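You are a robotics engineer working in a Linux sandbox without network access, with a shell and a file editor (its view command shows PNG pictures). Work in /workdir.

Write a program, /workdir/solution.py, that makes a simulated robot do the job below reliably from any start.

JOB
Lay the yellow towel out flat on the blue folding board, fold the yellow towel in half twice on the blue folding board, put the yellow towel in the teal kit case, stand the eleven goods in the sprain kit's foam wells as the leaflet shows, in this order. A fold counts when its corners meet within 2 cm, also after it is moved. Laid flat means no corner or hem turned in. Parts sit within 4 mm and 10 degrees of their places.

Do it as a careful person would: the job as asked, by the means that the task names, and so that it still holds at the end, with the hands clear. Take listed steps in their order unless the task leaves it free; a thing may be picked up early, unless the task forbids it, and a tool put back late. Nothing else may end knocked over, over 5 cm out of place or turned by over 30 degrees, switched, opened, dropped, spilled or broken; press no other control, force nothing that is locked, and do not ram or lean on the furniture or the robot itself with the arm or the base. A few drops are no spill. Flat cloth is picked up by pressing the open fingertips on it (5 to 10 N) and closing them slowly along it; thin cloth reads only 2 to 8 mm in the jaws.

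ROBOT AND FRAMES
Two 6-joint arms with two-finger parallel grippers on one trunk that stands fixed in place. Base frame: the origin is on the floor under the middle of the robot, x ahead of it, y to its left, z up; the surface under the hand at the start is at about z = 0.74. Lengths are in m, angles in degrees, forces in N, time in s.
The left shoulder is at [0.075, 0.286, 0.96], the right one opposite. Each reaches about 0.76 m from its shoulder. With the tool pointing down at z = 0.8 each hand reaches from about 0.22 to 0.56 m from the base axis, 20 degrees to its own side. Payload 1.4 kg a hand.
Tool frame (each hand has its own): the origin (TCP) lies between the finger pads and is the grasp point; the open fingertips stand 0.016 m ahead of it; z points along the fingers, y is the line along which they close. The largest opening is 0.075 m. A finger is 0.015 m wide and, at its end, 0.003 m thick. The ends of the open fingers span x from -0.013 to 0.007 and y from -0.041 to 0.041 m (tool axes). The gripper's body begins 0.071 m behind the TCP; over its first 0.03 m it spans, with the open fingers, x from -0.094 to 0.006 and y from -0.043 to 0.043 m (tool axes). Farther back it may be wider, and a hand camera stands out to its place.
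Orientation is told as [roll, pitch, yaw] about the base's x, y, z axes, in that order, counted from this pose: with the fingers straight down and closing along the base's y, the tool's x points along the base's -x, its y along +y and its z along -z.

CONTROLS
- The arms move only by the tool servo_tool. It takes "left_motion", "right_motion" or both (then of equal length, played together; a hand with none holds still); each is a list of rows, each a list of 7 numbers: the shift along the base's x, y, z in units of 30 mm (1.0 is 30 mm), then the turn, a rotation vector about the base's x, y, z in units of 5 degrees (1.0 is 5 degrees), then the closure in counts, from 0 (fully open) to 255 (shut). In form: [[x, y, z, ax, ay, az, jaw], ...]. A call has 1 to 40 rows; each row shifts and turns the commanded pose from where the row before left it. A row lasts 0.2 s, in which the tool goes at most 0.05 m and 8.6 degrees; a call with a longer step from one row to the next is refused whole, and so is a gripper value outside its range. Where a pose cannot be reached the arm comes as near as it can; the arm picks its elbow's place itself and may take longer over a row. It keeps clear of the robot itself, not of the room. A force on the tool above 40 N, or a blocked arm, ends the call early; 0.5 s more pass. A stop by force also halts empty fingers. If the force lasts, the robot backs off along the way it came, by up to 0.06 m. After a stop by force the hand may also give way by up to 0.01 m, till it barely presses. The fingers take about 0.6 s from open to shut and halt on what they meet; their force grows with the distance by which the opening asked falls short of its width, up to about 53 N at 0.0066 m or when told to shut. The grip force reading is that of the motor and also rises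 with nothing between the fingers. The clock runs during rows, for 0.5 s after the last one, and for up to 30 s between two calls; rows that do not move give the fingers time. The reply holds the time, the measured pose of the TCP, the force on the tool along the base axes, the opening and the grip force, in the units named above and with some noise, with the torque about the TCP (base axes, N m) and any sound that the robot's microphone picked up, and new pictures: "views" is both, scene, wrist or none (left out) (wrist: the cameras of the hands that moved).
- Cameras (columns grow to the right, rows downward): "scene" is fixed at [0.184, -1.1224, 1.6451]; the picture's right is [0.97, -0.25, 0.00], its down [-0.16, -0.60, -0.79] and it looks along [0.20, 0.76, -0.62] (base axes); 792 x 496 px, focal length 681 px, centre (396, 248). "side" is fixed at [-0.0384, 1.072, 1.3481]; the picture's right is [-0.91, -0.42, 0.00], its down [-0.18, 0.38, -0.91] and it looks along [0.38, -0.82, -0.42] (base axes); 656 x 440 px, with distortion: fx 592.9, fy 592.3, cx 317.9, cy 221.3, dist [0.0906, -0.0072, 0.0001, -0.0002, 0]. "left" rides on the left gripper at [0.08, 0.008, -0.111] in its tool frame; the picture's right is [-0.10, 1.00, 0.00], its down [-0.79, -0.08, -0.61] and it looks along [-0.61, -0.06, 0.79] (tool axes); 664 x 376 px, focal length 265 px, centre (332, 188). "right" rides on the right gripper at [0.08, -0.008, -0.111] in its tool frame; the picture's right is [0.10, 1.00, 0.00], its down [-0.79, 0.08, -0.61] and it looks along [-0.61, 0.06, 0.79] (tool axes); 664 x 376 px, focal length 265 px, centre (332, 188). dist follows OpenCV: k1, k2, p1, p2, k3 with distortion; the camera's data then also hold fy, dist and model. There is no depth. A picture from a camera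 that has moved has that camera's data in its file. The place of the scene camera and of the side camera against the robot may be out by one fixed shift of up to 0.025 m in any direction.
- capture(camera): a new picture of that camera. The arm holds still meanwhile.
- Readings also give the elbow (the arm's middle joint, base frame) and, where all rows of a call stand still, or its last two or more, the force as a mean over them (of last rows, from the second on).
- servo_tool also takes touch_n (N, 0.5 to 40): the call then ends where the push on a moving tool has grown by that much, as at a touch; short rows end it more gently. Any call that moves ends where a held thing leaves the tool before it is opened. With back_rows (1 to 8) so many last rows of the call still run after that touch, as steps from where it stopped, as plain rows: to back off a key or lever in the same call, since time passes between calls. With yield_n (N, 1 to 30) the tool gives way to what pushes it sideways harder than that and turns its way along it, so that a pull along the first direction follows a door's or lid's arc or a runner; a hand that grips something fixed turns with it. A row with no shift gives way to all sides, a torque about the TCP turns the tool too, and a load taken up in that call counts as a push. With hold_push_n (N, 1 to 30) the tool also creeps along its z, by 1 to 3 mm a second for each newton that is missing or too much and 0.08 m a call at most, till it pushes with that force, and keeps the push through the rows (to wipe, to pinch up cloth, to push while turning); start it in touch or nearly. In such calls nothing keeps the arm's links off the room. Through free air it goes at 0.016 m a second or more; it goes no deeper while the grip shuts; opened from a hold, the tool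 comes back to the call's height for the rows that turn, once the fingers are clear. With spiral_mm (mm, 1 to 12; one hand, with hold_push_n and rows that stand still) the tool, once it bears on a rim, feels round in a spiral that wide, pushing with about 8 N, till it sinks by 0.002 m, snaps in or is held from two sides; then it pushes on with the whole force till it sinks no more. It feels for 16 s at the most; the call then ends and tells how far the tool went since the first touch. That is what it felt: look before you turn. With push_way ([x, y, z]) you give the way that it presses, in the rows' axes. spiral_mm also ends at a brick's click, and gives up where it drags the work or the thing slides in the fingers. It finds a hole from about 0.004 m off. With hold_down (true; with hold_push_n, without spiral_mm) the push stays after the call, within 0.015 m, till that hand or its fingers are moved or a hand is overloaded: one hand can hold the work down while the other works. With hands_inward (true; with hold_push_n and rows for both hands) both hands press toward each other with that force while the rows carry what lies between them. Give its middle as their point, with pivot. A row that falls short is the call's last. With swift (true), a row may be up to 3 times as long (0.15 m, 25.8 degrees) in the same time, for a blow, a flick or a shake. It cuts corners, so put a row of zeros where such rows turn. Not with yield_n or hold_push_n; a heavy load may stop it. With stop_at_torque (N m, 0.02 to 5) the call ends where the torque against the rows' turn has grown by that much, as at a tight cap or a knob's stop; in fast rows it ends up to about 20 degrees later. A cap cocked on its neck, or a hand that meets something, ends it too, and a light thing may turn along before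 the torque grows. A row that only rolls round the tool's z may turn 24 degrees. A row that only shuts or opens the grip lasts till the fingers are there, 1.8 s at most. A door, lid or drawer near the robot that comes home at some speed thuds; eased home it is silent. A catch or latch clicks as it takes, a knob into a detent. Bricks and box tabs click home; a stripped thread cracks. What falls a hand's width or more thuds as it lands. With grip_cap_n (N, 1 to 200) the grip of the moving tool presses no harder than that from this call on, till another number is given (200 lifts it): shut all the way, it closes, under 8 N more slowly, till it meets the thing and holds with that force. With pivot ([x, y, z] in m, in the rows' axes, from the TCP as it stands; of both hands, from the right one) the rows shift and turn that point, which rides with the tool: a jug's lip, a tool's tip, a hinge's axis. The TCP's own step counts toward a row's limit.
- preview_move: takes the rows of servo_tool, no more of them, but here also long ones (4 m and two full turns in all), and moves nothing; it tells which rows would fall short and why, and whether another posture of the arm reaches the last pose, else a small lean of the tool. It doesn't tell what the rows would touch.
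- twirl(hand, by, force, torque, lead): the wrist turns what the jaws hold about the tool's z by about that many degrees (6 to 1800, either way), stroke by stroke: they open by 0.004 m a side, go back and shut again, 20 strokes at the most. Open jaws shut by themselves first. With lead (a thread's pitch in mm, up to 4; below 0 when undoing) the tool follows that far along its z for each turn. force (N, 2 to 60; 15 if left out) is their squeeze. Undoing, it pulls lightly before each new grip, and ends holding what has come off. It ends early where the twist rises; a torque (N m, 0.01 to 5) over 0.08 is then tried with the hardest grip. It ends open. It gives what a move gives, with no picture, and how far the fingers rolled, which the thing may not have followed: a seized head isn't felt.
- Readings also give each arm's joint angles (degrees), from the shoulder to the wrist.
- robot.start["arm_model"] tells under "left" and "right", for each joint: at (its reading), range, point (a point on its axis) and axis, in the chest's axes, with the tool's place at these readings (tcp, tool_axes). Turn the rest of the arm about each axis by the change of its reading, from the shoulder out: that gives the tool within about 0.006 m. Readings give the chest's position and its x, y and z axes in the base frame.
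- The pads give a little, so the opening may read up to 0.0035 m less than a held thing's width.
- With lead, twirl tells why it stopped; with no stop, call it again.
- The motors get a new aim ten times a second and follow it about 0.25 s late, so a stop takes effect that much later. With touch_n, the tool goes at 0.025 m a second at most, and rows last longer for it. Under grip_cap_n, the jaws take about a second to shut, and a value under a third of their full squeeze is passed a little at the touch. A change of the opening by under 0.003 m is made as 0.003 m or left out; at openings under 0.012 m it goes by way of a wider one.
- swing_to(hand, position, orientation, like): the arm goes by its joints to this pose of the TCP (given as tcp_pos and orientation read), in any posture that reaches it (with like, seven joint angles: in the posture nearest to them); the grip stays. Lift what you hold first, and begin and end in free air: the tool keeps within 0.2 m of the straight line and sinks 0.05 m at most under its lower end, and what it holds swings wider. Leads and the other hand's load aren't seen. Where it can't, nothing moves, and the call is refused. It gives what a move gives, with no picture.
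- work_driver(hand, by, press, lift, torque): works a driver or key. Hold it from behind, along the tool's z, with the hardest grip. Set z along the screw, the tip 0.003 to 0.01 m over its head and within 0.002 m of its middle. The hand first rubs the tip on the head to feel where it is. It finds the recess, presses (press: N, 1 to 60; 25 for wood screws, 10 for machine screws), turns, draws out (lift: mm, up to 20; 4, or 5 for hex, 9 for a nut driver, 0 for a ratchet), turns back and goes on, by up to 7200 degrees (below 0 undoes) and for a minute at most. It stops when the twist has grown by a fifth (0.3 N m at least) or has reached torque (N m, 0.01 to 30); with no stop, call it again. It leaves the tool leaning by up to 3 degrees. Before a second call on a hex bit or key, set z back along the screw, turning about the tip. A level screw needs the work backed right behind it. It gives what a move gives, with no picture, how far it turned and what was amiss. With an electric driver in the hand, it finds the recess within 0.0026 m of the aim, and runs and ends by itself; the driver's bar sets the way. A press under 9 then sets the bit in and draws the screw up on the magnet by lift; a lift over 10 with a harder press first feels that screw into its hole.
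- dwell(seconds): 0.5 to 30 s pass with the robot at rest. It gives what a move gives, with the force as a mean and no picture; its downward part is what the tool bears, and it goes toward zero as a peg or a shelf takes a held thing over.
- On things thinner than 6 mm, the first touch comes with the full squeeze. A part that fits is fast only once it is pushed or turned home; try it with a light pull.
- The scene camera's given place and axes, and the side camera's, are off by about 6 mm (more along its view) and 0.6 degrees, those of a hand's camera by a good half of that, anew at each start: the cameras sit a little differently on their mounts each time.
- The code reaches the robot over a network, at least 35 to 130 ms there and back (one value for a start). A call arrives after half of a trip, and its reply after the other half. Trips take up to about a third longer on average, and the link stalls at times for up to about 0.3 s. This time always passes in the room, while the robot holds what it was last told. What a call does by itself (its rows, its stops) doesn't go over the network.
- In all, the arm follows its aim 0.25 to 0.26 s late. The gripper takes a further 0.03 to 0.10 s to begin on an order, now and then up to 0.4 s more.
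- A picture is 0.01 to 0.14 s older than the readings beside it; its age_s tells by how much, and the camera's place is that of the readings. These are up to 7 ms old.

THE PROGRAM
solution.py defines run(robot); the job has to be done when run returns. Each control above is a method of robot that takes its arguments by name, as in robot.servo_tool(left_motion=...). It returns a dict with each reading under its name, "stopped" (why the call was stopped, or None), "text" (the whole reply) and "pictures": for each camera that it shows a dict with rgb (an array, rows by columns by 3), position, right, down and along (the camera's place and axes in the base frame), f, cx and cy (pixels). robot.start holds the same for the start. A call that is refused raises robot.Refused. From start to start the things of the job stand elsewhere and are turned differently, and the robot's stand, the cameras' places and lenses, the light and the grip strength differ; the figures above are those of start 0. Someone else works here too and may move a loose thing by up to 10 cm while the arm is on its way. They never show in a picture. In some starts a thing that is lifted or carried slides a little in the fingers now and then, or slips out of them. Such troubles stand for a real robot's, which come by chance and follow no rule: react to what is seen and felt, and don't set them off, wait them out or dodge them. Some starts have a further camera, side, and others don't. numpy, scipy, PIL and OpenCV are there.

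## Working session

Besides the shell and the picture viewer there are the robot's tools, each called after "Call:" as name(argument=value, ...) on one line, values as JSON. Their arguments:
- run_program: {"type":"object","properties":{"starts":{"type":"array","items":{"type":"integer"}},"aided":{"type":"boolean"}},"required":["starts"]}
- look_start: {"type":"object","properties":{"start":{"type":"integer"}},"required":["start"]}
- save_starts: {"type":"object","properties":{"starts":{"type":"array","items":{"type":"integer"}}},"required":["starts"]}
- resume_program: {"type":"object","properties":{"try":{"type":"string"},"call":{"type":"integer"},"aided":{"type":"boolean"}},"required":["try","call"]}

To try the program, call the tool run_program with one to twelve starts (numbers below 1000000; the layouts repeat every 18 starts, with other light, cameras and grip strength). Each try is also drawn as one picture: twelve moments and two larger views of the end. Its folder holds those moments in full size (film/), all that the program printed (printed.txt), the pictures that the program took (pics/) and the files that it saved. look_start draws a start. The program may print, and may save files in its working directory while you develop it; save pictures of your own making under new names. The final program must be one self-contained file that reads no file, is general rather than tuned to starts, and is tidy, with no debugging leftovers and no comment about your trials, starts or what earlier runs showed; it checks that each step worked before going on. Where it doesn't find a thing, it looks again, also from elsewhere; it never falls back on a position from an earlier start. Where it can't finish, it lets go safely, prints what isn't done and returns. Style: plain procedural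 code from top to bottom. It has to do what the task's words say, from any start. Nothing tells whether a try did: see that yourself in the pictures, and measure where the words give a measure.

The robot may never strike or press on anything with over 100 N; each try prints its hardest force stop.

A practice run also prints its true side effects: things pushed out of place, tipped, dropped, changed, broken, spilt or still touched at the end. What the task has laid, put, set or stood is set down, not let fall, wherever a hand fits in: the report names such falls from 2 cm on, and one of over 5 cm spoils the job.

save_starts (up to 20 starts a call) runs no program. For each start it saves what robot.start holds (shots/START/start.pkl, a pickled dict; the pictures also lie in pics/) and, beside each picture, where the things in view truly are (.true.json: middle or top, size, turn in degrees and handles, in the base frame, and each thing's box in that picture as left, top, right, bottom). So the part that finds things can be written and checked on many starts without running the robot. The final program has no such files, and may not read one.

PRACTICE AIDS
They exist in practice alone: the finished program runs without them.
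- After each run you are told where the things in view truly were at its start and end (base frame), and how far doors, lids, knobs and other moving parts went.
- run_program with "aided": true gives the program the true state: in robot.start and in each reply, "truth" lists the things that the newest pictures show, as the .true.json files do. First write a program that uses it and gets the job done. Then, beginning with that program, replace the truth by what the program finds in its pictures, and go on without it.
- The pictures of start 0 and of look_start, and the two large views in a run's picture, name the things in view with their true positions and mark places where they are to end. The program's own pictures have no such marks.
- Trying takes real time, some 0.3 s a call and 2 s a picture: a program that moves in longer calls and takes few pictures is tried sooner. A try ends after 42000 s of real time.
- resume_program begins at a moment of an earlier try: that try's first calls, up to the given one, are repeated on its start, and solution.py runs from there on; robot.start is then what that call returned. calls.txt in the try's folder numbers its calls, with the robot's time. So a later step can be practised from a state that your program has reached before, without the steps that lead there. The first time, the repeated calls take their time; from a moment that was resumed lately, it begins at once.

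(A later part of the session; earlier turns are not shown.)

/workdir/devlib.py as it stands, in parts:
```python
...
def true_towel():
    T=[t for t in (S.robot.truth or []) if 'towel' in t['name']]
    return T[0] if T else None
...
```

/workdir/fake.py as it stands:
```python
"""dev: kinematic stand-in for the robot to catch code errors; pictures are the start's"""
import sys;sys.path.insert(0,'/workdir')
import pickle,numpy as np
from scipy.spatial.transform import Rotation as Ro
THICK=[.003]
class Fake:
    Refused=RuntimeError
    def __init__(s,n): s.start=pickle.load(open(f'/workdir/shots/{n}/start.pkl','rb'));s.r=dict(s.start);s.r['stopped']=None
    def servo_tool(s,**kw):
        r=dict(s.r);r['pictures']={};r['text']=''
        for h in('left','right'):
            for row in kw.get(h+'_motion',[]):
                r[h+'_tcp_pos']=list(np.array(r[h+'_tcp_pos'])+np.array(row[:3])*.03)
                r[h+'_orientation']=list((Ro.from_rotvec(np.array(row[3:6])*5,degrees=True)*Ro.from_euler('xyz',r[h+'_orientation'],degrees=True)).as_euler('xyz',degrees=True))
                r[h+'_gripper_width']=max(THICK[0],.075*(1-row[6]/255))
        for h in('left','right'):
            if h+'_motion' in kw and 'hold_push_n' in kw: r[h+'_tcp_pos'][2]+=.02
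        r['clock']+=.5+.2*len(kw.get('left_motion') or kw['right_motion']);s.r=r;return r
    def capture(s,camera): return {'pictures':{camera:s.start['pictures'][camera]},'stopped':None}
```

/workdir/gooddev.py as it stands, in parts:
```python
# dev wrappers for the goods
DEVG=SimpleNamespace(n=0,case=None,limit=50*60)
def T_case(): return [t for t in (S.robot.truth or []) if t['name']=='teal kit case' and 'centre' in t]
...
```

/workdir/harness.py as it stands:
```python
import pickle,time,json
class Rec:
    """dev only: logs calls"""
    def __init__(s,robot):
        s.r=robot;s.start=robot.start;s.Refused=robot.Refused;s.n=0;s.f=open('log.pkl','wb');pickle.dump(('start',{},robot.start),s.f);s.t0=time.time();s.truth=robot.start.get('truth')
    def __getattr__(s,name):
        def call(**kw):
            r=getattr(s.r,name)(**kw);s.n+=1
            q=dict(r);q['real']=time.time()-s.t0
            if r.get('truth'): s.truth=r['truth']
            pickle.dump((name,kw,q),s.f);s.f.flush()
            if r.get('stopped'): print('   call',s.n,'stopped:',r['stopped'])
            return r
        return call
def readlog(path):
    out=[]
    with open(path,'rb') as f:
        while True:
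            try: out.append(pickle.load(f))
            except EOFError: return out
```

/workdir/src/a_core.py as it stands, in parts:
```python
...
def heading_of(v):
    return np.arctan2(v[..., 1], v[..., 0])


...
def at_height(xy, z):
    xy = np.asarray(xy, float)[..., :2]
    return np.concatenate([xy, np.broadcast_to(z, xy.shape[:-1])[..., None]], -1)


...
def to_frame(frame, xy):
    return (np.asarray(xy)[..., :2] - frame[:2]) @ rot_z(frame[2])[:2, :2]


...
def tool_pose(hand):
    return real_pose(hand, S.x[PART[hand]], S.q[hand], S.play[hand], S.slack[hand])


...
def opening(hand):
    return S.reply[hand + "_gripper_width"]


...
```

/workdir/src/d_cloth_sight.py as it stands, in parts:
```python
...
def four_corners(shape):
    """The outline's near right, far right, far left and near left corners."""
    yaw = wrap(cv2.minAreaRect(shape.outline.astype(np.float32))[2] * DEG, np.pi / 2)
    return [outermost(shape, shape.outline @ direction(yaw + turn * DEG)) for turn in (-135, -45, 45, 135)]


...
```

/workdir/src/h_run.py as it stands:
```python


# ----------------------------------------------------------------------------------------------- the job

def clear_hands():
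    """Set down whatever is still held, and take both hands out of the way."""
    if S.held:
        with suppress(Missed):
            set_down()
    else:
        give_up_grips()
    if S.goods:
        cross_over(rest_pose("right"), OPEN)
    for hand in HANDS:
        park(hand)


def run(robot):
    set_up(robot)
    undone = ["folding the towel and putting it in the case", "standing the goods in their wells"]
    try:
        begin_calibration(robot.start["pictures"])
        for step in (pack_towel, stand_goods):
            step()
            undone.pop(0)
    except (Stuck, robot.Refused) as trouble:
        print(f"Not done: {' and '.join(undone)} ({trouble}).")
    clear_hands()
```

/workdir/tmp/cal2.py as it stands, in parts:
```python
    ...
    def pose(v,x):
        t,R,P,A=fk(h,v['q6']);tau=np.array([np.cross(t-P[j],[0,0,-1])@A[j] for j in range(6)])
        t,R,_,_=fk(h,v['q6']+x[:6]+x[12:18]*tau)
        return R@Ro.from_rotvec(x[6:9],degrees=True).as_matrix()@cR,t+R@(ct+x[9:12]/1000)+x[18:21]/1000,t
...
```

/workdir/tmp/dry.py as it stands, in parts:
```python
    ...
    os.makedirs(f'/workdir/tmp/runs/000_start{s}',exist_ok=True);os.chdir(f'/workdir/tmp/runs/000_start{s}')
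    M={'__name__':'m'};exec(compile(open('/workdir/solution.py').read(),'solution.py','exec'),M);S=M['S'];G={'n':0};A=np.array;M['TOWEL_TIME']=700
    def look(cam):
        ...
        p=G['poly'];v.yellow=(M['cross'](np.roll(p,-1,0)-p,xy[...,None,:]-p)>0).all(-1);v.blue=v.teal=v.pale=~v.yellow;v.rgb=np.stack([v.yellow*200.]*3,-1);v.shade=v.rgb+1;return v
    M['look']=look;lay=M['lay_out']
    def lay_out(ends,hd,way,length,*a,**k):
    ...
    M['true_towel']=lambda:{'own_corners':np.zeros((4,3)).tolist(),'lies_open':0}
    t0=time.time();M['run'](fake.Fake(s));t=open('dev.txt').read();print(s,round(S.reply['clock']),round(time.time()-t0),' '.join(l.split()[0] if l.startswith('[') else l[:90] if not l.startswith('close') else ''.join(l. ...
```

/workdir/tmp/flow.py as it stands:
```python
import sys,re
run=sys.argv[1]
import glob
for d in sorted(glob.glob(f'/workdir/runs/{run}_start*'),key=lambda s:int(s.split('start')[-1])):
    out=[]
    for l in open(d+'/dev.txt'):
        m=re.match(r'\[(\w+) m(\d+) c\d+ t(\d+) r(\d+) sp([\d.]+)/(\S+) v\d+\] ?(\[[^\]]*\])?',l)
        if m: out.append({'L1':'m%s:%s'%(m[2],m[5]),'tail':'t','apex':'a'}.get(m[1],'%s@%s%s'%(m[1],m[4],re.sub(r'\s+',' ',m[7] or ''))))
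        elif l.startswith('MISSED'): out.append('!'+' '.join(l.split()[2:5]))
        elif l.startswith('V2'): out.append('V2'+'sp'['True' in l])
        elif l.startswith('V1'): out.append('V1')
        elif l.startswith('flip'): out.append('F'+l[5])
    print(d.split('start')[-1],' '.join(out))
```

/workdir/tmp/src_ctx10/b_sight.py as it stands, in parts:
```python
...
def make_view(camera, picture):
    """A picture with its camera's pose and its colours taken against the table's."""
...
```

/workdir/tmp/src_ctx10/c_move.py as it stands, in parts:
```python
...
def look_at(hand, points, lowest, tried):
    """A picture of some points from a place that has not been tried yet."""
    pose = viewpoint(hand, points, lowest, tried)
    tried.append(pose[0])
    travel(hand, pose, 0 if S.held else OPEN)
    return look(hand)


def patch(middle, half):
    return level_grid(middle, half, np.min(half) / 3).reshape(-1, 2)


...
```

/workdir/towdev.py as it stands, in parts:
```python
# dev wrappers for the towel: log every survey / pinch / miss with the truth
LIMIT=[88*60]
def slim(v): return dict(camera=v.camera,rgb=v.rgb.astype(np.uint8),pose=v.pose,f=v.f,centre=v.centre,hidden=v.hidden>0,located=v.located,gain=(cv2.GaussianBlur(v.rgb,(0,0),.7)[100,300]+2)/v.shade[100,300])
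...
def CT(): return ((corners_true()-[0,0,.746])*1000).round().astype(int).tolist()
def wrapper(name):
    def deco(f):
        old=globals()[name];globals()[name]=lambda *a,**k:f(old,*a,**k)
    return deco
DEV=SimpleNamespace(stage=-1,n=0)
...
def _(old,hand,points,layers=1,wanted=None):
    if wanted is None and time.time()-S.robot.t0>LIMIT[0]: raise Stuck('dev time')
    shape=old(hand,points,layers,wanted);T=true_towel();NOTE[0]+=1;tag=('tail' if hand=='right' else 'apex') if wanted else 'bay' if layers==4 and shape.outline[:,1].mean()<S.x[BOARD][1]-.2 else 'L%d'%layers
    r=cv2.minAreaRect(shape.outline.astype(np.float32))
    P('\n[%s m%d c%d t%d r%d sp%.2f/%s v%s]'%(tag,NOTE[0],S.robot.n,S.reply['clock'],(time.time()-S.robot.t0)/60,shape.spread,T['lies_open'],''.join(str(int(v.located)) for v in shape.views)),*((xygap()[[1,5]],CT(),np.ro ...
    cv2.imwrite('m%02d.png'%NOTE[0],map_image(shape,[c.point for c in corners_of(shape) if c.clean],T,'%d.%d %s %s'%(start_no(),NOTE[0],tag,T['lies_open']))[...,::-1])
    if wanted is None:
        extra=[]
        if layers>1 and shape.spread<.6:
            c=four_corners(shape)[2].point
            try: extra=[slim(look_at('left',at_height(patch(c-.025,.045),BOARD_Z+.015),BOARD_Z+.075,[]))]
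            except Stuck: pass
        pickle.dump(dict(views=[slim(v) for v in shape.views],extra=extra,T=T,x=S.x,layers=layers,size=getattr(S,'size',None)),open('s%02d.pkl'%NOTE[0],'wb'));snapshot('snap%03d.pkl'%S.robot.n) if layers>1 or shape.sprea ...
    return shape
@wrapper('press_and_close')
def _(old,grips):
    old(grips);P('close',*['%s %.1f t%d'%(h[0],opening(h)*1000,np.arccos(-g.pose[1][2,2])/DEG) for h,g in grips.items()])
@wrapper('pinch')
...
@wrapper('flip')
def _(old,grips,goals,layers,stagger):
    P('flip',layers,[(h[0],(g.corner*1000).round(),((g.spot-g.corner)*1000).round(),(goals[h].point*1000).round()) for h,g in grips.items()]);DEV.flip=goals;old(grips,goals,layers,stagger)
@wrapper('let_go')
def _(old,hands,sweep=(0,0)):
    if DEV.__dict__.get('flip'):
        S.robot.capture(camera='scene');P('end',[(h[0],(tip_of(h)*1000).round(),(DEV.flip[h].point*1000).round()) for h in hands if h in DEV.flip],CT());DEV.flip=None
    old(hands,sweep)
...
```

```bash
cd /workdir; python - <<'E'
p='towdev.py';s=open(p).read()
def rep(a,b):
    global s
    assert s.count(a)==1,(s.count(a),a);s=s.replace(a,b)
rep("""            c=four_corners(shape)[2].point
            try: extra=[slim(look_at('left',at_height(patch(c-.025,.045),BOARD_Z+.015),BOARD_Z+.075,[]))]
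            except Stuck: pass
""","""            for i in (2,1)[:1+(layers==2)]:
                c=four_corners(shape)[i].point
                try: extra.append(slim(look_at('left',at_height(patch(c,.04),BOARD_Z+.015),BOARD_Z+.085,[])))
                except Stuck: pass
""")
rep("""    old(grips);P('close',*['%s %.1f t%d'%(h[0],opening(h)*1000,np.arccos(-g.pose[1][2,2])/DEG) for h,g in grips.items()])""",
"""    old(grips);P('close',*['%s %.1f t%d s%d,%d z%d'%(h[0],opening(h)*1000,np.arccos(-g.pose[1][2,2])/DEG,*to_frame(np.r_[g.spot,heading_of(g.inward)],g.tip)*1000,(g.tip[2]-BOARD_Z)*1000) for h,g in grips.items()])""")
rep("""def _(old,grips):
    old(grips);S.robot.capture(camera='scene');P('held',""","""def _(old,grips):
    P('before',CT());old(grips);S.robot.capture(camera='scene');P('after',CT());P('held',""")
rep("""def _(old,grips,goals,layers,stagger):""","""def _(old,grips,goals,layers,offset):""")
rep("old(grips,goals,layers,stagger)","old(grips,goals,layers,offset)")
rep("""        S.robot.capture(camera='scene');P('end',""","""        vs=[slim(make_view(c,S.robot.capture(camera=c)['pictures'][c])) for c in ['scene',*hands]];pickle.dump(dict(views=vs,T=true_towel(),x=S.x,tools={h:tool_pose(h) for h in HANDS}),open('e%02d.pkl'%NOTE[0],'wb'))
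        P('end',""")
s+='''@wrapper('look_again')
def _(old,hand,corner,layers=1,within=.03):
    r=old(hand,corner,layers,within)
    if DEV.__dict__.get('flip'): DEV.mid=DEV.__dict__.get('mid',[])+[(hand[0],r and (r.point*1000).round().tolist(),CT())]
    return r
@wrapper('flip')
def _(old,*a):
    DEV.mid=[];old(*a);P('mid',DEV.mid)
'''
s=s.replace("LIMIT=[88*60]","LIMIT=[85*60]")
open(p,'w').write(s)
s=open('gooddev.py').read().replace("limit=50*60","limit=120*60");open('gooddev.py','w').write(s)
E
cat > solution.py <<'E'
import sys,os;sys.path.insert(0,'/workdir')
for f in ('lib','devlib','towdev','gooddev'): exec(open('/workdir/%s.py'%f).read())
job=run
def run(robot):
    try: job(Rec(robot));P('\nDONE')
    except Exception: P(traceback.format_exc()[-500:])
E
python - <<'E'
s=open('/workdir/tmp/dry.py').read()
s=s.replace("M['TOWEL_TIME']=700","M['TOWEL_TIME']=700;M['stand_goods']=lambda:0;M['make_view_']=M['make_view']")
s=s.replace("M['look']=look;","M['look']=look;M['slim']=lambda v:0;M['make_view']=lambda c,p:M['make_view_'](c,p) if 'poly' not in G else 0;")
s=s.replace("''.join(l.split()[3::3])","''.join(l.split()[3::5])")
open('/workdir/tmp/dry.py','w').write(s)
E
timeout 500 python tmp/dry.py 0 1 2 5 7 13
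```

```text
0 246 8 [L1 t7 [tail t9 [apex t9 [L1 t9t9 [L1 t9t9 [L2 t23 [L4 t13 [bay MISSED None  [] [0.075, 0.075] DONE 
1 247 8 [L1 t7 [tail t9 [apex t5 [L1 t9t5 [L1 t9t5 [L2 t16 [L4 t13 [bay MISSED None  [] [0.075, 0.075] DONE 
2 244 9 [L1 t7 [tail t32 [apex t9 [L1 t25t9 [L1 t20t9 [L2 t9 [L4 t13 [bay MISSED None  [] [0.075, 0.075] DONE 
5 250 9 [L1 t7 [tail t9 [apex t5 [L1 t9t7 [L1 t9t7 [L2 t23 [L4 t13 [bay MISSED None  [] [0.075, 0.075] DONE 
7 263 10 [L1 t7 [tail t30 [apex t5 [L1 t20t7 [L1 t18t5 [L2 t9 [L4 t13 [bay MISSED None  [] [0.075, 0.075] DONE 
13 247 9 [L1 t7 [tail t9 [apex t9 [L1 t9t7 [L1 t9t7 [L2 t18 [L4 t13 [bay MISSED None  [] [0.075, 0.075] DONE 
```

```bash
cd /workdir; python - <<'E'
from harness import *
import numpy as np
np.set_printoptions(precision=1,suppress=True,linewidth=200)
L=readlog('tmp/runs/000_start0/log.pkl')
k=[i for i,(n,kw,r) in enumerate(L) if 'hold_push_n' in kw]
for i in k[-3:]:
    for h in ('left','right'):
        if h+'_motion' in L[i][1]: print(i,h);print(np.array(L[i][1][h+'_motion'])*[30,30,30,5,5,5,1])
E
```

```text
56 left
[[  0.9   1.5  -5.    0.4   1.    0.2 122.4]
 [  2.8   0.2  -0.1  -0.    0.   -0.  141.3]
 [  2.7   0.2  -0.1  -0.    0.   -0.  160.3]
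 [  2.7   0.2  -0.1  -0.    0.   -0.  179.2]
 [  2.7   0.2  -0.1  -0.    0.   -0.  198.2]
 [  2.7   0.2  -0.1  -0.    0.   -0.  217.1]
 [  2.3   0.2  -0.1  -0.    0.   -0.  236.1]
 [  0.    0.    0.    0.    0.    0.  255. ]]
56 right
[[  2.  -11.4 -13.   -1.8   1.   -0.  122.4]
 [  2.7  -0.2  -0.1  -0.    0.    0.  141.3]
 [  2.7  -0.2  -0.1  -0.    0.    0.  160.3]
 [  2.7  -0.2  -0.1  -0.    0.    0.  179.2]
 [  2.7  -0.2  -0.1  -0.    0.    0.  198.2]
 [  2.7  -0.3  -0.1  -0.    0.    0.  217.1]
 [  2.3  -0.2  -0.   -0.    0.    0.  236.1]
 [  0.    0.    0.    0.    0.    0.  255. ]]
75 left
[[-11.3  13.9 -13.7   1.7   2.4  -0.2  78.2]
 [ -0.1   2.8   0.1  -0.    0.   -0.   97.8]
 [ -0.1   2.8   0.1  -0.    0.   -0.  117.5]
 [ -0.2   2.8   0.1  -0.    0.   -0.  137.1]
 [ -0.2   2.9   0.1  -0.    0.   -0.  156.8]
 [ -0.2   2.9   0.1  -0.    0.   -0.  176.4]
 [ -0.3   2.9   0.1  -0.    0.   -0.  196.1]
 [ -0.3   2.9   0.1  -0.    0.   -0.  215.7]
 [ -0.1   0.8   0.   -0.    0.   -0.  235.4]
 [  0.    0.    0.    0.    0.    0.  255. ]]
92 left
[[ -5.9   8.5 -12.4   0.8   1.5  -0.2  57.8]
 [  0.1   3.1   0.1   0.2  -0.1  -0.   75.7]
 [  0.1   3.1   0.1   0.2  -0.   -0.   93.7]
 [ -0.1   2.6   0.    0.   -0.   -0.  111.6]
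 [ -0.1   2.6   0.   -0.    0.    0.  129.5]
 [ -0.2   2.6   0.   -0.    0.    0.  147.4]
 [ -0.2   2.6   0.   -0.    0.    0.  165.4]
 [ -0.2   2.5   0.   -0.    0.    0.  183.3]
 [ -0.2   2.    0.   -0.    0.    0.  201.2]
 [  0.    0.    0.    0.    0.    0.  219.1]
 [  0.    0.    0.    0.    0.    0.  237.1]
 [  0.    0.    0.    0.    0.    0.  255. ]]
```

Call:
run_program(starts=[12,31,14,15,16,17,19,24,23,27,28,29], aided=true)

```text
start 12: the program ran to its end; ended at 157 s after 65 calls; force stops 0; side effects: sprain towel is still touched; picture: runs/025_start12/film.png
truly, at the start (base frame, m): yellow towel middle [0.428, 0.218, 0.764], its own corners [[0.422, 0.302, 0.749], [0.379, 0.187, 0.749], [0.433, 0.085, 0.76], [0.487, 0.279, 0.749]], 34% lying open; blue folding board top [0.405, 0.25, 0.746], turned -90.0 degrees; teal kit case top [0.353, -0.082, 0.744], turned -95.0 degrees; teal kit case middle [0.415, -0.088, 0.752], turned -95.0 degrees; beige crepe bandage middle [0.273, -0.335, 0.765], turned -30.0 degrees; beige crepe bandage middle [0.363, -0.347, 0.765], turned 2.0 degrees; blue spray can middle [0.586, -0.354, 0.785], turned 73.0 degrees; green balm jar middle [0.376, -0.271, 0.76], turned -166.0 degrees; white strapping roll middle [0.415, -0.428, 0.752], turned 14.0 degrees; white strapping roll middle [0.439, -0.279, 0.752], turned -84.0 degrees; red plaster box middle [0.281, -0.455, 0.767], turned 29.0 degrees; pink saline vial middle [0.497, -0.301, 0.766], turned 160.0 degrees; pink saline vial middle [0.64, -0.319, 0.766], turned 159.0 degrees; pink saline vial middle [0.27, -0.277, 0.766], turned 96.0 degrees; pink saline vial middle [0.49, -0.256, 0.766], turned -85.0 degrees
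truly, at the end (base frame, m): yellow towel middle [0.498, 0.205, 0.754], its own corners [[0.54, 0.078, 0.766], [0.574, 0.067, 0.749], [0.565, 0.339, 0.749], [0.535, 0.33, 0.768]], 50% lying open; blue folding board top [0.405, 0.25, 0.746], turned -90.0 degrees; teal kit case top [0.353, -0.082, 0.744], turned -95.0 degrees; teal kit case middle [0.415, -0.088, 0.752], turned -95.0 degrees; beige crepe bandage middle [0.273, -0.335, 0.765], turned -30.0 degrees; beige crepe bandage middle [0.363, -0.347, 0.765], turned 2.0 degrees; blue spray can middle [0.586, -0.354, 0.785], turned 73.0 degrees; green balm jar middle [0.376, -0.271, 0.76], turned -166.0 degrees; white strapping roll middle [0.415, -0.428, 0.752], turned 14.0 degrees; white strapping roll middle [0.439, -0.279, 0.752], turned -84.0 degrees; red plaster box middle [0.281, -0.455, 0.767], turned 29.0 degrees; pink saline vial middle [0.497, -0.301, 0.766], turned 160.0 degrees; pink saline vial middle [0.64, -0.319, 0.766], turned 159.0 degrees; pink saline vial middle [0.27, -0.277, 0.766], turned 96.0 degrees; pink saline vial middle [0.49, -0.256, 0.766], turned -85.0 degrees; leaflet middle [0.748, -0.023, 0.873], turned -81.0 degrees

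start 31: the program ran to its end; ended at 147 s after 65 calls; force stops 0; side effects: sprain towel is still touched; picture: runs/025_start31/film.png
truly, at the start (base frame, m): yellow towel middle [0.4, 0.268, 0.766], its own corners [[0.416, 0.35, 0.749], [0.349, 0.249, 0.748], [0.385, 0.146, 0.749], [0.476, 0.313, 0.75]], 37% lying open; blue folding board top [0.455, 0.25, 0.746], turned -90.0 degrees; teal kit case top [0.381, -0.102, 0.744], turned -87.0 degrees; teal kit case middle [0.443, -0.098, 0.752], turned -87.0 degrees; beige crepe bandage middle [0.428, -0.355, 0.765], turned 169.0 degrees; beige crepe bandage middle [0.336, -0.297, 0.765], turned -94.0 degrees; blue spray can middle [0.56, -0.351, 0.785], turned -151.0 degrees; green balm jar middle [0.295, -0.361, 0.76], turned -105.0 degrees; white strapping roll middle [0.42, -0.268, 0.752], turned -110.0 degrees; white strapping roll middle [0.518, -0.463, 0.752], turned -44.0 degrees; red plaster box middle [0.773, -0.393, 0.767], turned -15.0 degrees; pink saline vial middle [0.548, -0.252, 0.766], turned -74.0 degrees; pink saline vial middle [0.411, -0.426, 0.766], turned 146.0 degrees; pink saline vial middle [0.64, -0.323, 0.766], turned 37.0 degrees; pink saline vial middle [0.476, -0.298, 0.766], turned -127.0 degrees
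truly, at the end (base frame, m): yellow towel middle [0.502, 0.213, 0.754], its own corners [[0.583, 0.069, 0.749], [0.559, 0.36, 0.749], [0.53, 0.365, 0.763], [0.548, 0.082, 0.762]], 50% lying open; blue folding board top [0.455, 0.25, 0.746], turned -90.0 degrees; teal kit case top [0.381, -0.102, 0.744], turned -87.0 degrees; teal kit case middle [0.443, -0.098, 0.752], turned -87.0 degrees; beige crepe bandage middle [0.428, -0.355, 0.765], turned 169.0 degrees; beige crepe bandage middle [0.336, -0.297, 0.765], turned -94.0 degrees; blue spray can middle [0.56, -0.351, 0.785], turned -151.0 degrees; green balm jar middle [0.295, -0.361, 0.76], turned -105.0 degrees; white strapping roll middle [0.42, -0.268, 0.752], turned -110.0 degrees; white strapping roll middle [0.518, -0.463, 0.752], turned -44.0 degrees; red plaster box middle [0.773, -0.393, 0.767], turned -15.0 degrees; pink saline vial middle [0.548, -0.252, 0.766], turned -74.0 degrees; pink saline vial middle [0.411, -0.426, 0.766], turned 146.0 degrees; pink saline vial middle [0.64, -0.323, 0.766], turned 37.0 degrees; pink saline vial middle [0.476, -0.298, 0.766], turned -127.0 degrees; leaflet middle [0.772, -0.036, 0.873], turned -97.0 degrees

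start 14: the program ran to its end; ended at 316 s after 129 calls; force stops 0; side effects: sprain towel is still touched; picture: runs/025_start14/film.png
truly, at the start (base frame, m): yellow towel middle [0.513, 0.331, 0.762], its own corners [[0.508, 0.418, 0.749], [0.456, 0.305, 0.749], [0.606, 0.186, 0.749], [0.596, 0.384, 0.749]], 47% lying open; blue folding board top [0.455, 0.3, 0.746], turned -90.0 degrees; teal kit case top [0.396, -0.038, 0.744], turned -100.0 degrees; teal kit case middle [0.458, -0.049, 0.752], turned -100.0 degrees; beige crepe bandage middle [0.277, -0.23, 0.765], turned -90.0 degrees; beige crepe bandage middle [0.544, -0.308, 0.765], turned 160.0 degrees; blue spray can middle [0.62, -0.284, 0.785], turned -47.0 degrees; green balm jar middle [0.439, -0.439, 0.76], turned 28.0 degrees; white strapping roll middle [0.468, -0.23, 0.752], turned -80.0 degrees; white strapping roll middle [0.325, -0.32, 0.752], turned -125.0 degrees; red plaster box middle [0.531, -0.378, 0.767], turned 97.0 degrees; pink saline vial middle [0.553, -0.232, 0.766], turned 160.0 degrees; pink saline vial middle [0.364, -0.221, 0.766], turned -22.0 degrees; pink saline vial middle [0.415, -0.216, 0.766], turned -179.0 degrees; pink saline vial middle [0.476, -0.292, 0.766], turned 101.0 degrees
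truly, at the end (base frame, m): yellow towel middle [0.503, 0.251, 0.755], its own corners [[0.574, 0.119, 0.752], [0.545, 0.125, 0.758], [0.543, 0.392, 0.769], [0.569, 0.386, 0.752]], 46% lying open; blue folding board top [0.455, 0.3, 0.746], turned -90.0 degrees; teal kit case top [0.396, -0.038, 0.744], turned -100.0 degrees; teal kit case middle [0.458, -0.049, 0.752], turned -100.0 degrees; beige crepe bandage middle [0.277, -0.23, 0.765], turned -90.0 degrees; beige crepe bandage middle [0.544, -0.308, 0.765], turned 160.0 degrees; blue spray can middle [0.62, -0.284, 0.785], turned -47.0 degrees; green balm jar middle [0.439, -0.439, 0.76], turned 28.0 degrees; white strapping roll middle [0.468, -0.23, 0.752], turned -80.0 degrees; white strapping roll middle [0.325, -0.32, 0.752], turned -125.0 degrees; red plaster box middle [0.531, -0.378, 0.767], turned 97.0 degrees; pink saline vial middle [0.553, -0.232, 0.766], turned 160.0 degrees; pink saline vial middle [0.364, -0.221, 0.766], turned -22.0 degrees; pink saline vial middle [0.415, -0.216, 0.766], turned -179.0 degrees; pink saline vial middle [0.476, -0.292, 0.766], turned 101.0 degrees; leaflet middle [0.807, -0.037, 0.873], turned -93.0 degrees

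start 15: the program ran to its end; ended at 304 s after 120 calls; force stops 0; side effects: sprain towel is still touched; picture: runs/025_start15/film.png
truly, at the start (base frame, m): yellow towel middle [0.308, 0.282, 0.765], its own corners [[0.291, 0.38, 0.749], [0.263, 0.255, 0.749], [0.355, 0.172, 0.763], [0.352, 0.377, 0.749]], 36% lying open; blue folding board top [0.355, 0.3, 0.746], turned -90.0 degrees; teal kit case top [0.306, -0.038, 0.744], turned -89.0 degrees; teal kit case middle [0.369, -0.037, 0.752], turned -89.0 degrees; beige crepe bandage middle [0.45, -0.248, 0.765], turned 81.0 degrees; beige crepe bandage middle [0.236, -0.427, 0.765], turned 3.0 degrees; blue spray can middle [0.673, -0.307, 0.785], turned 80.0 degrees; green balm jar middle [0.31, -0.366, 0.76], turned 15.0 degrees; white strapping roll middle [0.593, -0.328, 0.752], turned -39.0 degrees; white strapping roll middle [0.31, -0.287, 0.752], turned 47.0 degrees; red plaster box middle [0.568, -0.234, 0.767], turned -89.0 degrees; pink saline vial middle [0.398, -0.203, 0.766], turned -97.0 degrees; pink saline vial middle [0.467, -0.367, 0.766], turned 115.0 degrees; pink saline vial middle [0.373, -0.437, 0.766], turned 175.0 degrees; pink saline vial middle [0.187, -0.257, 0.766], turned -180.0 degrees; leaflet middle [0.694, 0.048, 0.873], turned -82.0 degrees
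truly, at the end (base frame, m): yellow towel middle [0.46, 0.263, 0.753], its own corners [[0.541, 0.4, 0.75], [0.516, 0.113, 0.75], [0.482, 0.129, 0.759], [0.508, 0.402, 0.78]], 50% lying open; blue folding board top [0.355, 0.3, 0.746], turned -90.0 degrees; teal kit case top [0.306, -0.038, 0.744], turned -89.0 degrees; teal kit case middle [0.369, -0.037, 0.752], turned -89.0 degrees; beige crepe bandage middle [0.45, -0.248, 0.765], turned 81.0 degrees; beige crepe bandage middle [0.236, -0.427, 0.765], turned 3.0 degrees; blue spray can middle [0.673, -0.307, 0.785], turned 80.0 degrees; green balm jar middle [0.31, -0.366, 0.76], turned 15.0 degrees; white strapping roll middle [0.593, -0.328, 0.752], turned -39.0 degrees; white strapping roll middle [0.31, -0.287, 0.752], turned 47.0 degrees; red plaster box middle [0.568, -0.234, 0.767], turned -89.0 degrees; pink saline vial middle [0.398, -0.203, 0.766], turned -97.0 degrees; pink saline vial middle [0.467, -0.367, 0.766], turned 115.0 degrees; pink saline vial middle [0.373, -0.437, 0.766], turned 175.0 degrees; pink saline vial middle [0.187, -0.257, 0.766], turned -180.0 degrees; leaflet middle [0.694, 0.048, 0.873], turned -82.0 degrees

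start 16: the program ran to its end; ended at 204 s after 83 calls; force stops 0; side effects: sprain towel is still touched; picture: runs/025_start16/film.png
truly, at the start (base frame, m): yellow towel middle [0.397, 0.237, 0.763], its own corners [[0.407, 0.323, 0.749], [0.342, 0.221, 0.749], [0.408, 0.085, 0.749], [0.474, 0.287, 0.75]], 42% lying open; blue folding board top [0.405, 0.25, 0.746], turned -90.0 degrees; teal kit case top [0.325, -0.089, 0.744], turned -92.0 degrees; teal kit case middle [0.388, -0.091, 0.752], turned -92.0 degrees; beige crepe bandage middle [0.426, -0.268, 0.765], turned -81.0 degrees; beige crepe bandage middle [0.485, -0.353, 0.765], turned -47.0 degrees; blue spray can middle [0.642, -0.359, 0.785], turned 17.0 degrees; green balm jar middle [0.577, -0.416, 0.76], turned 86.0 degrees; white strapping roll middle [0.413, -0.35, 0.752], turned -8.0 degrees; white strapping roll middle [0.289, -0.347, 0.752], turned 167.0 degrees; red plaster box middle [0.545, -0.248, 0.767], turned -96.0 degrees; pink saline vial middle [0.282, -0.282, 0.766], turned -154.0 degrees; pink saline vial middle [0.616, -0.149, 0.766], turned 131.0 degrees; pink saline vial middle [0.349, -0.273, 0.766], turned 45.0 degrees; pink saline vial middle [0.617, -0.281, 0.766], turned 70.0 degrees
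truly, at the end (base frame, m): yellow towel middle [0.482, 0.214, 0.754], its own corners [[0.543, 0.08, 0.762], [0.502, 0.367, 0.771], [0.524, 0.363, 0.754], [0.569, 0.076, 0.749]], 51% lying open; blue folding board top [0.405, 0.25, 0.746], turned -90.0 degrees; teal kit case top [0.325, -0.089, 0.744], turned -92.0 degrees; teal kit case middle [0.388, -0.091, 0.752], turned -92.0 degrees; beige crepe bandage middle [0.426, -0.268, 0.765], turned -81.0 degrees; beige crepe bandage middle [0.485, -0.353, 0.765], turned -47.0 degrees; blue spray can middle [0.642, -0.359, 0.785], turned 17.0 degrees; green balm jar middle [0.577, -0.416, 0.76], turned 86.0 degrees; white strapping roll middle [0.413, -0.35, 0.752], turned -8.0 degrees; white strapping roll middle [0.289, -0.347, 0.752], turned 167.0 degrees; red plaster box middle [0.545, -0.248, 0.767], turned -96.0 degrees; pink saline vial middle [0.282, -0.282, 0.766], turned -154.0 degrees; pink saline vial middle [0.616, -0.149, 0.766], turned 131.0 degrees; pink saline vial middle [0.349, -0.273, 0.766], turned 45.0 degrees; pink saline vial middle [0.617, -0.281, 0.766], turned 70.0 degrees; leaflet middle [0.767, -0.073, 0.873], turned -94.0 degrees

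start 17: the program ran to its end; ended at 340 s after 139 calls; force stops 0; side effects: sprain towel is still touched; picture: runs/025_start17/film.png
truly, at the start (base frame, m): yellow towel middle [0.34, 0.33, 0.766], its own corners [[0.332, 0.404, 0.749], [0.307, 0.3, 0.749], [0.39, 0.175, 0.749], [0.413, 0.412, 0.75]], 38% lying open; blue folding board top [0.405, 0.35, 0.746], turned -90.0 degrees; teal kit case top [0.341, -0.005, 0.744], turned -89.0 degrees; teal kit case middle [0.404, -0.004, 0.752], turned -89.0 degrees; beige crepe bandage middle [0.228, -0.195, 0.765], turned 74.0 degrees; beige crepe bandage middle [0.303, -0.193, 0.765], turned -131.0 degrees; blue spray can middle [0.564, -0.184, 0.785], turned 8.0 degrees; green balm jar middle [0.534, -0.273, 0.76], turned 87.0 degrees; white strapping roll middle [0.671, -0.23, 0.752], turned -92.0 degrees; white strapping roll middle [0.422, -0.177, 0.752], turned -133.0 degrees; red plaster box middle [0.428, -0.256, 0.767], turned 80.0 degrees; pink saline vial middle [0.313, -0.285, 0.766], turned -39.0 degrees; pink saline vial middle [0.593, -0.305, 0.766], turned 1.0 degrees; pink saline vial middle [0.613, -0.059, 0.766], turned 134.0 degrees; pink saline vial middle [0.353, -0.295, 0.766], turned -141.0 degrees
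truly, at the end (base frame, m): yellow towel middle [0.493, 0.315, 0.755], its own corners [[0.525, 0.184, 0.754], [0.551, 0.172, 0.751], [0.569, 0.445, 0.75], [0.546, 0.446, 0.762]], 47% lying open; blue folding board top [0.405, 0.35, 0.746], turned -90.0 degrees; teal kit case top [0.341, -0.005, 0.744], turned -89.0 degrees; teal kit case middle [0.404, -0.004, 0.752], turned -89.0 degrees; beige crepe bandage middle [0.228, -0.195, 0.765], turned 74.0 degrees; beige crepe bandage middle [0.303, -0.193, 0.765], turned -131.0 degrees; blue spray can middle [0.564, -0.184, 0.785], turned 8.0 degrees; green balm jar middle [0.534, -0.273, 0.76], turned 87.0 degrees; white strapping roll middle [0.671, -0.23, 0.752], turned -92.0 degrees; white strapping roll middle [0.422, -0.177, 0.752], turned -133.0 degrees; red plaster box middle [0.428, -0.256, 0.767], turned 80.0 degrees; pink saline vial middle [0.313, -0.285, 0.766], turned -39.0 degrees; pink saline vial middle [0.593, -0.305, 0.766], turned 1.0 degrees; pink saline vial middle [0.613, -0.059, 0.766], turned 134.0 degrees; pink saline vial middle [0.353, -0.295, 0.766], turned -141.0 degrees; leaflet middle [0.76, 0.056, 0.873], turned -96.0 degrees

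start 19: the program ran to its end; ended at 384 s after 169 calls; force stops 0; side effects: sprain towel is still touched; picture: runs/025_start19/film.png
truly, at the start (base frame, m): yellow towel middle [0.399, 0.265, 0.766], its own corners [[0.364, 0.347, 0.749], [0.363, 0.227, 0.75], [0.472, 0.271, 0.754], [0.417, 0.357, 0.749]], 38% lying open; blue folding board top [0.405, 0.25, 0.746], turned -90.0 degrees; teal kit case top [0.328, -0.118, 0.744], turned -83.0 degrees; teal kit case middle [0.39, -0.111, 0.752], turned -83.0 degrees; beige crepe bandage middle [0.376, -0.329, 0.765], turned 164.0 degrees; beige crepe bandage middle [0.446, -0.394, 0.765], turned -107.0 degrees; blue spray can middle [0.242, -0.299, 0.785], turned 178.0 degrees; green balm jar middle [0.326, -0.433, 0.76], turned 59.0 degrees; white strapping roll middle [0.495, -0.287, 0.752], turned 64.0 degrees; white strapping roll middle [0.246, -0.373, 0.752], turned -144.0 degrees; red plaster box middle [0.629, -0.352, 0.767], turned 67.0 degrees; pink saline vial middle [0.619, -0.125, 0.766], turned -108.0 degrees; pink saline vial middle [0.704, -0.347, 0.766], turned -109.0 degrees; pink saline vial middle [0.548, -0.377, 0.766], turned 77.0 degrees; pink saline vial middle [0.604, -0.246, 0.766], turned -39.0 degrees
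truly, at the end (base frame, m): yellow towel middle [0.461, 0.224, 0.754], its own corners [[0.528, 0.37, 0.751], [0.519, 0.073, 0.755], [0.498, 0.085, 0.759], [0.501, 0.372, 0.76]], 50% lying open; blue folding board top [0.405, 0.25, 0.746], turned -90.0 degrees; teal kit case top [0.328, -0.118, 0.744], turned -83.0 degrees; teal kit case middle [0.39, -0.111, 0.752], turned -83.0 degrees; beige crepe bandage middle [0.376, -0.329, 0.765], turned 164.0 degrees; beige crepe bandage middle [0.446, -0.394, 0.765], turned -107.0 degrees; blue spray can middle [0.242, -0.299, 0.785], turned 178.0 degrees; green balm jar middle [0.326, -0.433, 0.76], turned 59.0 degrees; white strapping roll middle [0.495, -0.287, 0.752], turned 64.0 degrees; white strapping roll middle [0.246, -0.373, 0.752], turned -144.0 degrees; red plaster box middle [0.629, -0.352, 0.767], turned 67.0 degrees; pink saline vial middle [0.619, -0.125, 0.766], turned -108.0 degrees; pink saline vial middle [0.704, -0.347, 0.766], turned -109.0 degrees; pink saline vial middle [0.548, -0.377, 0.766], turned 77.0 degrees; pink saline vial middle [0.604, -0.246, 0.766], turned -39.0 degrees; leaflet middle [0.759, -0.077, 0.873], turned -88.0 degrees
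   call 87 stopped: stopped in row 19 (left hand): the held thing left the tool; the commanded pose is now the measured one

start 24: the program ran to its end; ended at 199 s after 86 calls; force stops 0; side effects: sprain towel is still touched; picture: runs/025_start24/film.png
truly, at the start (base frame, m): yellow towel middle [0.496, 0.319, 0.767], its own corners [[0.468, 0.394, 0.749], [0.47, 0.284, 0.749], [0.556, 0.2, 0.796], [0.539, 0.406, 0.749]], 37% lying open; blue folding board top [0.455, 0.3, 0.746], turned -90.0 degrees; teal kit case top [0.424, -0.032, 0.744], turned -90.0 degrees; teal kit case middle [0.487, -0.032, 0.752], turned -90.0 degrees; beige crepe bandage middle [0.486, -0.387, 0.765], turned 67.0 degrees; beige crepe bandage middle [0.61, -0.195, 0.765], turned -18.0 degrees; blue spray can middle [0.571, -0.401, 0.785], turned -25.0 degrees; green balm jar middle [0.379, -0.392, 0.76], turned 169.0 degrees; white strapping roll middle [0.435, -0.207, 0.752], turned -123.0 degrees; white strapping roll middle [0.338, -0.23, 0.752], turned -73.0 degrees; red plaster box middle [0.603, -0.313, 0.767], turned 149.0 degrees; pink saline vial middle [0.314, -0.359, 0.766], turned 30.0 degrees; pink saline vial middle [0.506, -0.25, 0.766], turned -140.0 degrees; pink saline vial middle [0.53, -0.301, 0.766], turned -74.0 degrees; pink saline vial middle [0.427, -0.281, 0.766], turned 111.0 degrees
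truly, at the end (base frame, m): yellow towel middle [0.509, 0.245, 0.754], its own corners [[0.568, 0.103, 0.755], [0.543, 0.113, 0.756], [0.56, 0.384, 0.774], [0.584, 0.378, 0.749]], 50% lying open; blue folding board top [0.455, 0.3, 0.746], turned -90.0 degrees; teal kit case top [0.424, -0.032, 0.744], turned -90.0 degrees; teal kit case middle [0.487, -0.032, 0.752], turned -90.0 degrees; beige crepe bandage middle [0.486, -0.387, 0.765], turned 67.0 degrees; beige crepe bandage middle [0.61, -0.195, 0.765], turned -18.0 degrees; blue spray can middle [0.571, -0.401, 0.785], turned -25.0 degrees; green balm jar middle [0.379, -0.392, 0.76], turned 169.0 degrees; white strapping roll middle [0.435, -0.207, 0.752], turned -123.0 degrees; white strapping roll middle [0.338, -0.23, 0.752], turned -73.0 degrees; red plaster box middle [0.603, -0.313, 0.767], turned 149.0 degrees; pink saline vial middle [0.314, -0.359, 0.766], turned 30.0 degrees; pink saline vial middle [0.506, -0.25, 0.766], turned -140.0 degrees; pink saline vial middle [0.53, -0.301, 0.766], turned -74.0 degrees; pink saline vial middle [0.427, -0.281, 0.766], turned 111.0 degrees; leaflet middle [0.785, -0.039, 0.873], turned -85.0 degrees

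start 23: the program ran to its end; ended at 254 s after 102 calls; force stops 0; side effects: sprain towel is still touched; picture: runs/025_start23/film.png
truly, at the start (base frame, m): yellow towel middle [0.378, 0.231, 0.763], its own corners [[0.373, 0.321, 0.749], [0.329, 0.204, 0.749], [0.368, 0.112, 0.772], [0.458, 0.285, 0.749]], 34% lying open; blue folding board top [0.405, 0.2, 0.746], turned -90.0 degrees; teal kit case top [0.312, -0.127, 0.744], turned -90.0 degrees; teal kit case middle [0.375, -0.127, 0.752], turned -90.0 degrees; beige crepe bandage middle [0.223, -0.321, 0.765], turned 98.0 degrees; beige crepe bandage middle [0.442, -0.366, 0.765], turned -90.0 degrees; blue spray can middle [0.548, -0.344, 0.785], turned -57.0 degrees; green balm jar middle [0.308, -0.521, 0.76], turned 176.0 degrees; white strapping roll middle [0.318, -0.329, 0.752], turned -147.0 degrees; white strapping roll middle [0.393, -0.298, 0.752], turned -165.0 degrees; red plaster box middle [0.549, -0.423, 0.767], turned -6.0 degrees; pink saline vial middle [0.255, -0.459, 0.766], turned -81.0 degrees; pink saline vial middle [0.497, -0.354, 0.766], turned 143.0 degrees; pink saline vial middle [0.583, -0.271, 0.766], turned -25.0 degrees; pink saline vial middle [0.632, -0.263, 0.766], turned 38.0 degrees
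truly, at the end (base frame, m): yellow towel middle [0.491, 0.151, 0.755], its own corners [[0.522, 0.02, 0.759], [0.561, 0.012, 0.75], [0.559, 0.284, 0.749], [0.538, 0.281, 0.761]], 49% lying open; blue folding board top [0.405, 0.2, 0.746], turned -90.0 degrees; teal kit case top [0.312, -0.127, 0.744], turned -90.0 degrees; teal kit case middle [0.375, -0.127, 0.752], turned -90.0 degrees; beige crepe bandage middle [0.223, -0.321, 0.765], turned 98.0 degrees; beige crepe bandage middle [0.442, -0.366, 0.765], turned -90.0 degrees; blue spray can middle [0.548, -0.344, 0.785], turned -57.0 degrees; green balm jar middle [0.308, -0.521, 0.76], turned 176.0 degrees; white strapping roll middle [0.318, -0.329, 0.752], turned -147.0 degrees; white strapping roll middle [0.393, -0.298, 0.752], turned -165.0 degrees; red plaster box middle [0.549, -0.423, 0.767], turned -6.0 degrees; pink saline vial middle [0.255, -0.459, 0.766], turned -81.0 degrees; pink saline vial middle [0.497, -0.354, 0.766], turned 143.0 degrees; pink saline vial middle [0.583, -0.271, 0.766], turned -25.0 degrees; pink saline vial middle [0.632, -0.263, 0.766], turned 38.0 degrees; leaflet middle [0.765, -0.206, 0.873], turned -93.0 degrees

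start 27: the program ran to its end; ended at 194 s after 80 calls; force stops 0; side effects: sprain towel is still touched; picture: runs/025_start27/film.png
truly, at the start (base frame, m): yellow towel middle [0.484, 0.253, 0.764], its own corners [[0.482, 0.336, 0.749], [0.431, 0.223, 0.749], [0.489, 0.122, 0.753], [0.547, 0.31, 0.749]], 35% lying open; blue folding board top [0.455, 0.3, 0.746], turned -90.0 degrees; teal kit case top [0.365, -0.081, 0.744], turned -89.0 degrees; teal kit case middle [0.427, -0.08, 0.752], turned -89.0 degrees; beige crepe bandage middle [0.284, -0.276, 0.765], turned -137.0 degrees; beige crepe bandage middle [0.505, -0.276, 0.765], turned -102.0 degrees; blue spray can middle [0.666, -0.255, 0.785], turned 173.0 degrees; green balm jar middle [0.397, -0.31, 0.76], turned 124.0 degrees; white strapping roll middle [0.585, -0.311, 0.752], turned 12.0 degrees; white strapping roll middle [0.593, -0.402, 0.752], turned 104.0 degrees; red plaster box middle [0.724, -0.347, 0.767], turned -92.0 degrees; pink saline vial middle [0.688, -0.06, 0.766], turned -113.0 degrees; pink saline vial middle [0.564, -0.257, 0.766], turned 85.0 degrees; pink saline vial middle [0.656, -0.126, 0.766], turned 51.0 degrees; pink saline vial middle [0.526, -0.397, 0.766], turned -16.0 degrees
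truly, at the end (base frame, m): yellow towel middle [0.477, 0.277, 0.754], its own corners [[0.509, 0.422, 0.782], [0.52, 0.138, 0.757], [0.549, 0.13, 0.752], [0.544, 0.423, 0.75]], 51% lying open; blue folding board top [0.455, 0.3, 0.746], turned -90.0 degrees; teal kit case top [0.365, -0.081, 0.744], turned -89.0 degrees; teal kit case middle [0.427, -0.08, 0.752], turned -89.0 degrees; beige crepe bandage middle [0.284, -0.276, 0.765], turned -137.0 degrees; beige crepe bandage middle [0.505, -0.276, 0.765], turned -102.0 degrees; blue spray can middle [0.666, -0.255, 0.785], turned 173.0 degrees; green balm jar middle [0.397, -0.31, 0.76], turned 124.0 degrees; white strapping roll middle [0.585, -0.311, 0.752], turned 12.0 degrees; white strapping roll middle [0.593, -0.402, 0.752], turned 104.0 degrees; red plaster box middle [0.724, -0.347, 0.767], turned -92.0 degrees; pink saline vial middle [0.688, -0.06, 0.766], turned -113.0 degrees; pink saline vial middle [0.564, -0.257, 0.766], turned 85.0 degrees; pink saline vial middle [0.656, -0.126, 0.766], turned 51.0 degrees; pink saline vial middle [0.526, -0.397, 0.766], turned -16.0 degrees; leaflet middle [0.817, -0.101, 0.873], turned -89.0 degrees

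start 28: the program ran to its end; ended at 256 s after 103 calls; force stops 0; side effects: sprain towel is still touched; picture: runs/025_start28/film.png
truly, at the start (base frame, m): yellow towel middle [0.434, 0.375, 0.764], its own corners [[0.446, 0.458, 0.749], [0.378, 0.359, 0.748], [0.427, 0.231, 0.765], [0.513, 0.412, 0.75]], 40% lying open; blue folding board top [0.455, 0.35, 0.746], turned -90.0 degrees; teal kit case top [0.391, 0.009, 0.744], turned -92.0 degrees; teal kit case middle [0.453, 0.007, 0.752], turned -92.0 degrees; beige crepe bandage middle [0.329, -0.176, 0.765], turned -111.0 degrees; beige crepe bandage middle [0.737, -0.314, 0.765], turned -101.0 degrees; blue spray can middle [0.495, -0.386, 0.785], turned 24.0 degrees; green balm jar middle [0.537, -0.314, 0.76], turned -156.0 degrees; white strapping roll middle [0.42, -0.219, 0.752], turned -122.0 degrees; white strapping roll middle [0.343, -0.346, 0.752], turned 118.0 degrees; red plaster box middle [0.573, -0.155, 0.767], turned -109.0 degrees; pink saline vial middle [0.486, -0.174, 0.766], turned -161.0 degrees; pink saline vial middle [0.58, -0.253, 0.766], turned -77.0 degrees; pink saline vial middle [0.398, -0.281, 0.766], turned -13.0 degrees; pink saline vial middle [0.597, -0.301, 0.766], turned 36.0 degrees
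truly, at the end (base frame, m): yellow towel middle [0.487, 0.327, 0.754], its own corners [[0.522, 0.476, 0.775], [0.529, 0.187, 0.762], [0.555, 0.176, 0.75], [0.547, 0.473, 0.757]], 49% lying open; blue folding board top [0.455, 0.35, 0.746], turned -90.0 degrees; teal kit case top [0.391, 0.009, 0.744], turned -92.0 degrees; teal kit case middle [0.453, 0.007, 0.752], turned -92.0 degrees; beige crepe bandage middle [0.329, -0.176, 0.765], turned -111.0 degrees; beige crepe bandage middle [0.737, -0.314, 0.765], turned -101.0 degrees; blue spray can middle [0.495, -0.386, 0.785], turned 24.0 degrees; green balm jar middle [0.537, -0.314, 0.76], turned -156.0 degrees; white strapping roll middle [0.42, -0.219, 0.752], turned -122.0 degrees; white strapping roll middle [0.343, -0.346, 0.752], turned 118.0 degrees; red plaster box middle [0.573, -0.155, 0.767], turned -109.0 degrees; pink saline vial middle [0.486, -0.174, 0.766], turned -161.0 degrees; pink saline vial middle [0.58, -0.253, 0.766], turned -77.0 degrees; pink saline vial middle [0.398, -0.281, 0.766], turned -13.0 degrees; pink saline vial middle [0.597, -0.301, 0.766], turned 36.0 degrees; leaflet middle [0.771, -0.051, 0.873], turned -91.0 degrees

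start 29: the program ran to its end; ended at 160 s after 62 calls; force stops 0; side effects: sprain towel is still touched; picture: runs/025_start29/film.png
truly, at the start (base frame, m): yellow towel middle [0.378, 0.362, 0.763], its own corners [[0.383, 0.45, 0.749], [0.322, 0.344, 0.748], [0.375, 0.213, 0.773], [0.442, 0.389, 0.749]], 41% lying open; blue folding board top [0.355, 0.3, 0.746], turned -90.0 degrees; teal kit case top [0.261, -0.03, 0.744], turned -92.0 degrees; teal kit case middle [0.324, -0.032, 0.752], turned -92.0 degrees; beige crepe bandage middle [0.218, -0.318, 0.765], turned 152.0 degrees; beige crepe bandage middle [0.558, -0.207, 0.765], turned -103.0 degrees; blue spray can middle [0.54, -0.282, 0.785], turned -133.0 degrees; green balm jar middle [0.22, -0.401, 0.76], turned -111.0 degrees; white strapping roll middle [0.323, -0.216, 0.752], turned 178.0 degrees; white strapping roll middle [0.356, -0.347, 0.752], turned 10.0 degrees; red plaster box middle [0.404, -0.249, 0.767], turned 78.0 degrees; pink saline vial middle [0.274, -0.325, 0.766], turned 89.0 degrees; pink saline vial middle [0.556, -0.356, 0.766], turned -94.0 degrees; pink saline vial middle [0.424, -0.206, 0.766], turned 92.0 degrees; pink saline vial middle [0.482, -0.22, 0.766], turned 152.0 degrees
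truly, at the end (base frame, m): yellow towel middle [0.464, 0.253, 0.755], its own corners [[0.506, 0.13, 0.76], [0.531, 0.114, 0.749], [0.528, 0.389, 0.749], [0.501, 0.386, 0.758]], 48% lying open; blue folding board top [0.355, 0.3, 0.746], turned -90.0 degrees; teal kit case top [0.261, -0.03, 0.744], turned -92.0 degrees; teal kit case middle [0.324, -0.032, 0.752], turned -92.0 degrees; beige crepe bandage middle [0.218, -0.318, 0.765], turned 152.0 degrees; beige crepe bandage middle [0.558, -0.207, 0.765], turned -103.0 degrees; blue spray can middle [0.54, -0.282, 0.785], turned -133.0 degrees; green balm jar middle [0.22, -0.401, 0.76], turned -111.0 degrees; white strapping roll middle [0.323, -0.216, 0.752], turned 178.0 degrees; white strapping roll middle [0.356, -0.347, 0.752], turned 10.0 degrees; red plaster box middle [0.404, -0.249, 0.767], turned 78.0 degrees; pink saline vial middle [0.274, -0.325, 0.766], turned 89.0 degrees; pink saline vial middle [0.556, -0.356, 0.766], turned -94.0 degrees; pink saline vial middle [0.424, -0.206, 0.766], turned 92.0 degrees; pink saline vial middle [0.482, -0.22, 0.766], turned 152.0 degrees; leaflet middle [0.73, 0.003, 0.873], turned -91.0 degrees
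```

```bash
cd /workdir; tail -n 14 runs/025_start12/dev.txt | cut -c1-250; ls runs/025_start12; python tmp/flow.py 025
```

```text
flip 1 [('r', array([288.,  50.]), array([29., 16.]), array([577.,  68.])), ('l', array([270., 325.]), array([ 27., -19.]), array([560., 339.]))]
^^^
  File "<string>", line 9, in <lambda>
  File "<string>", line 54, in _
  File "<string>", line 9, in <lambda>
  File "<string>", line 39, in _
  File "/workdir/tmp/all.py", line 1541, in flip
    let_go(grips, (0.035 * layers - 0.005) * direction(way))
    ~~~~~~^^^^^^^^^^^^^^^^^^^^^^^^^^^^^^^^^^^^^^^^^^^^^^^^^^
  File "<string>", line 9, in <lambda>
  File "<string>", line 43, in _
  File "<string>", line 3, in slim
AttributeError: 'types.SimpleNamespace' object has no attribute 'located'

calls.txt
dev.txt
film
film.png
log.pkl
m01.png
m02.png
m03.png
m04.png
pics
printed.txt
s01.pkl
s04.pkl
snap050.pkl
solution.py
12 m1:0.33 t a m4:0.99 F1
14 m1:0.47 t a m4:0.57 t a m7:0.99 m8:1.01 F1
15 m1:0.36 t a m4:0.79 m5:0.79 m6:1.01 m7:1.01 F1
16 m1:0.40 t a m4:0.68 m5:1.01 F1
17 m1:0.37 t !hangs too short) m3:0.49 t a m6:0.87 m7:0.91 m8:1.03 m9:1.01 F1
19 m1:0.36 t a m4:0.48 t m6:0.55 m7:0.28 t a m10:0.85 m11:1.00 F1
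23 m1:0.32 t a m4:0.92 m5:0.99 m6:1.01 F1
24 m1:0.40 t a m4:0.95 m5:1.01 F1
27 m1:0.33 t a m4:0.96 m5:1.01 F1
28 m1:0.39 t !hangs too short) m3:0.42 t a m6:0.76 m7:1.01 F1
29 m1:0.38 t a m4:1.00 F1
31 m1:0.36 t a m4:0.99 F1
```

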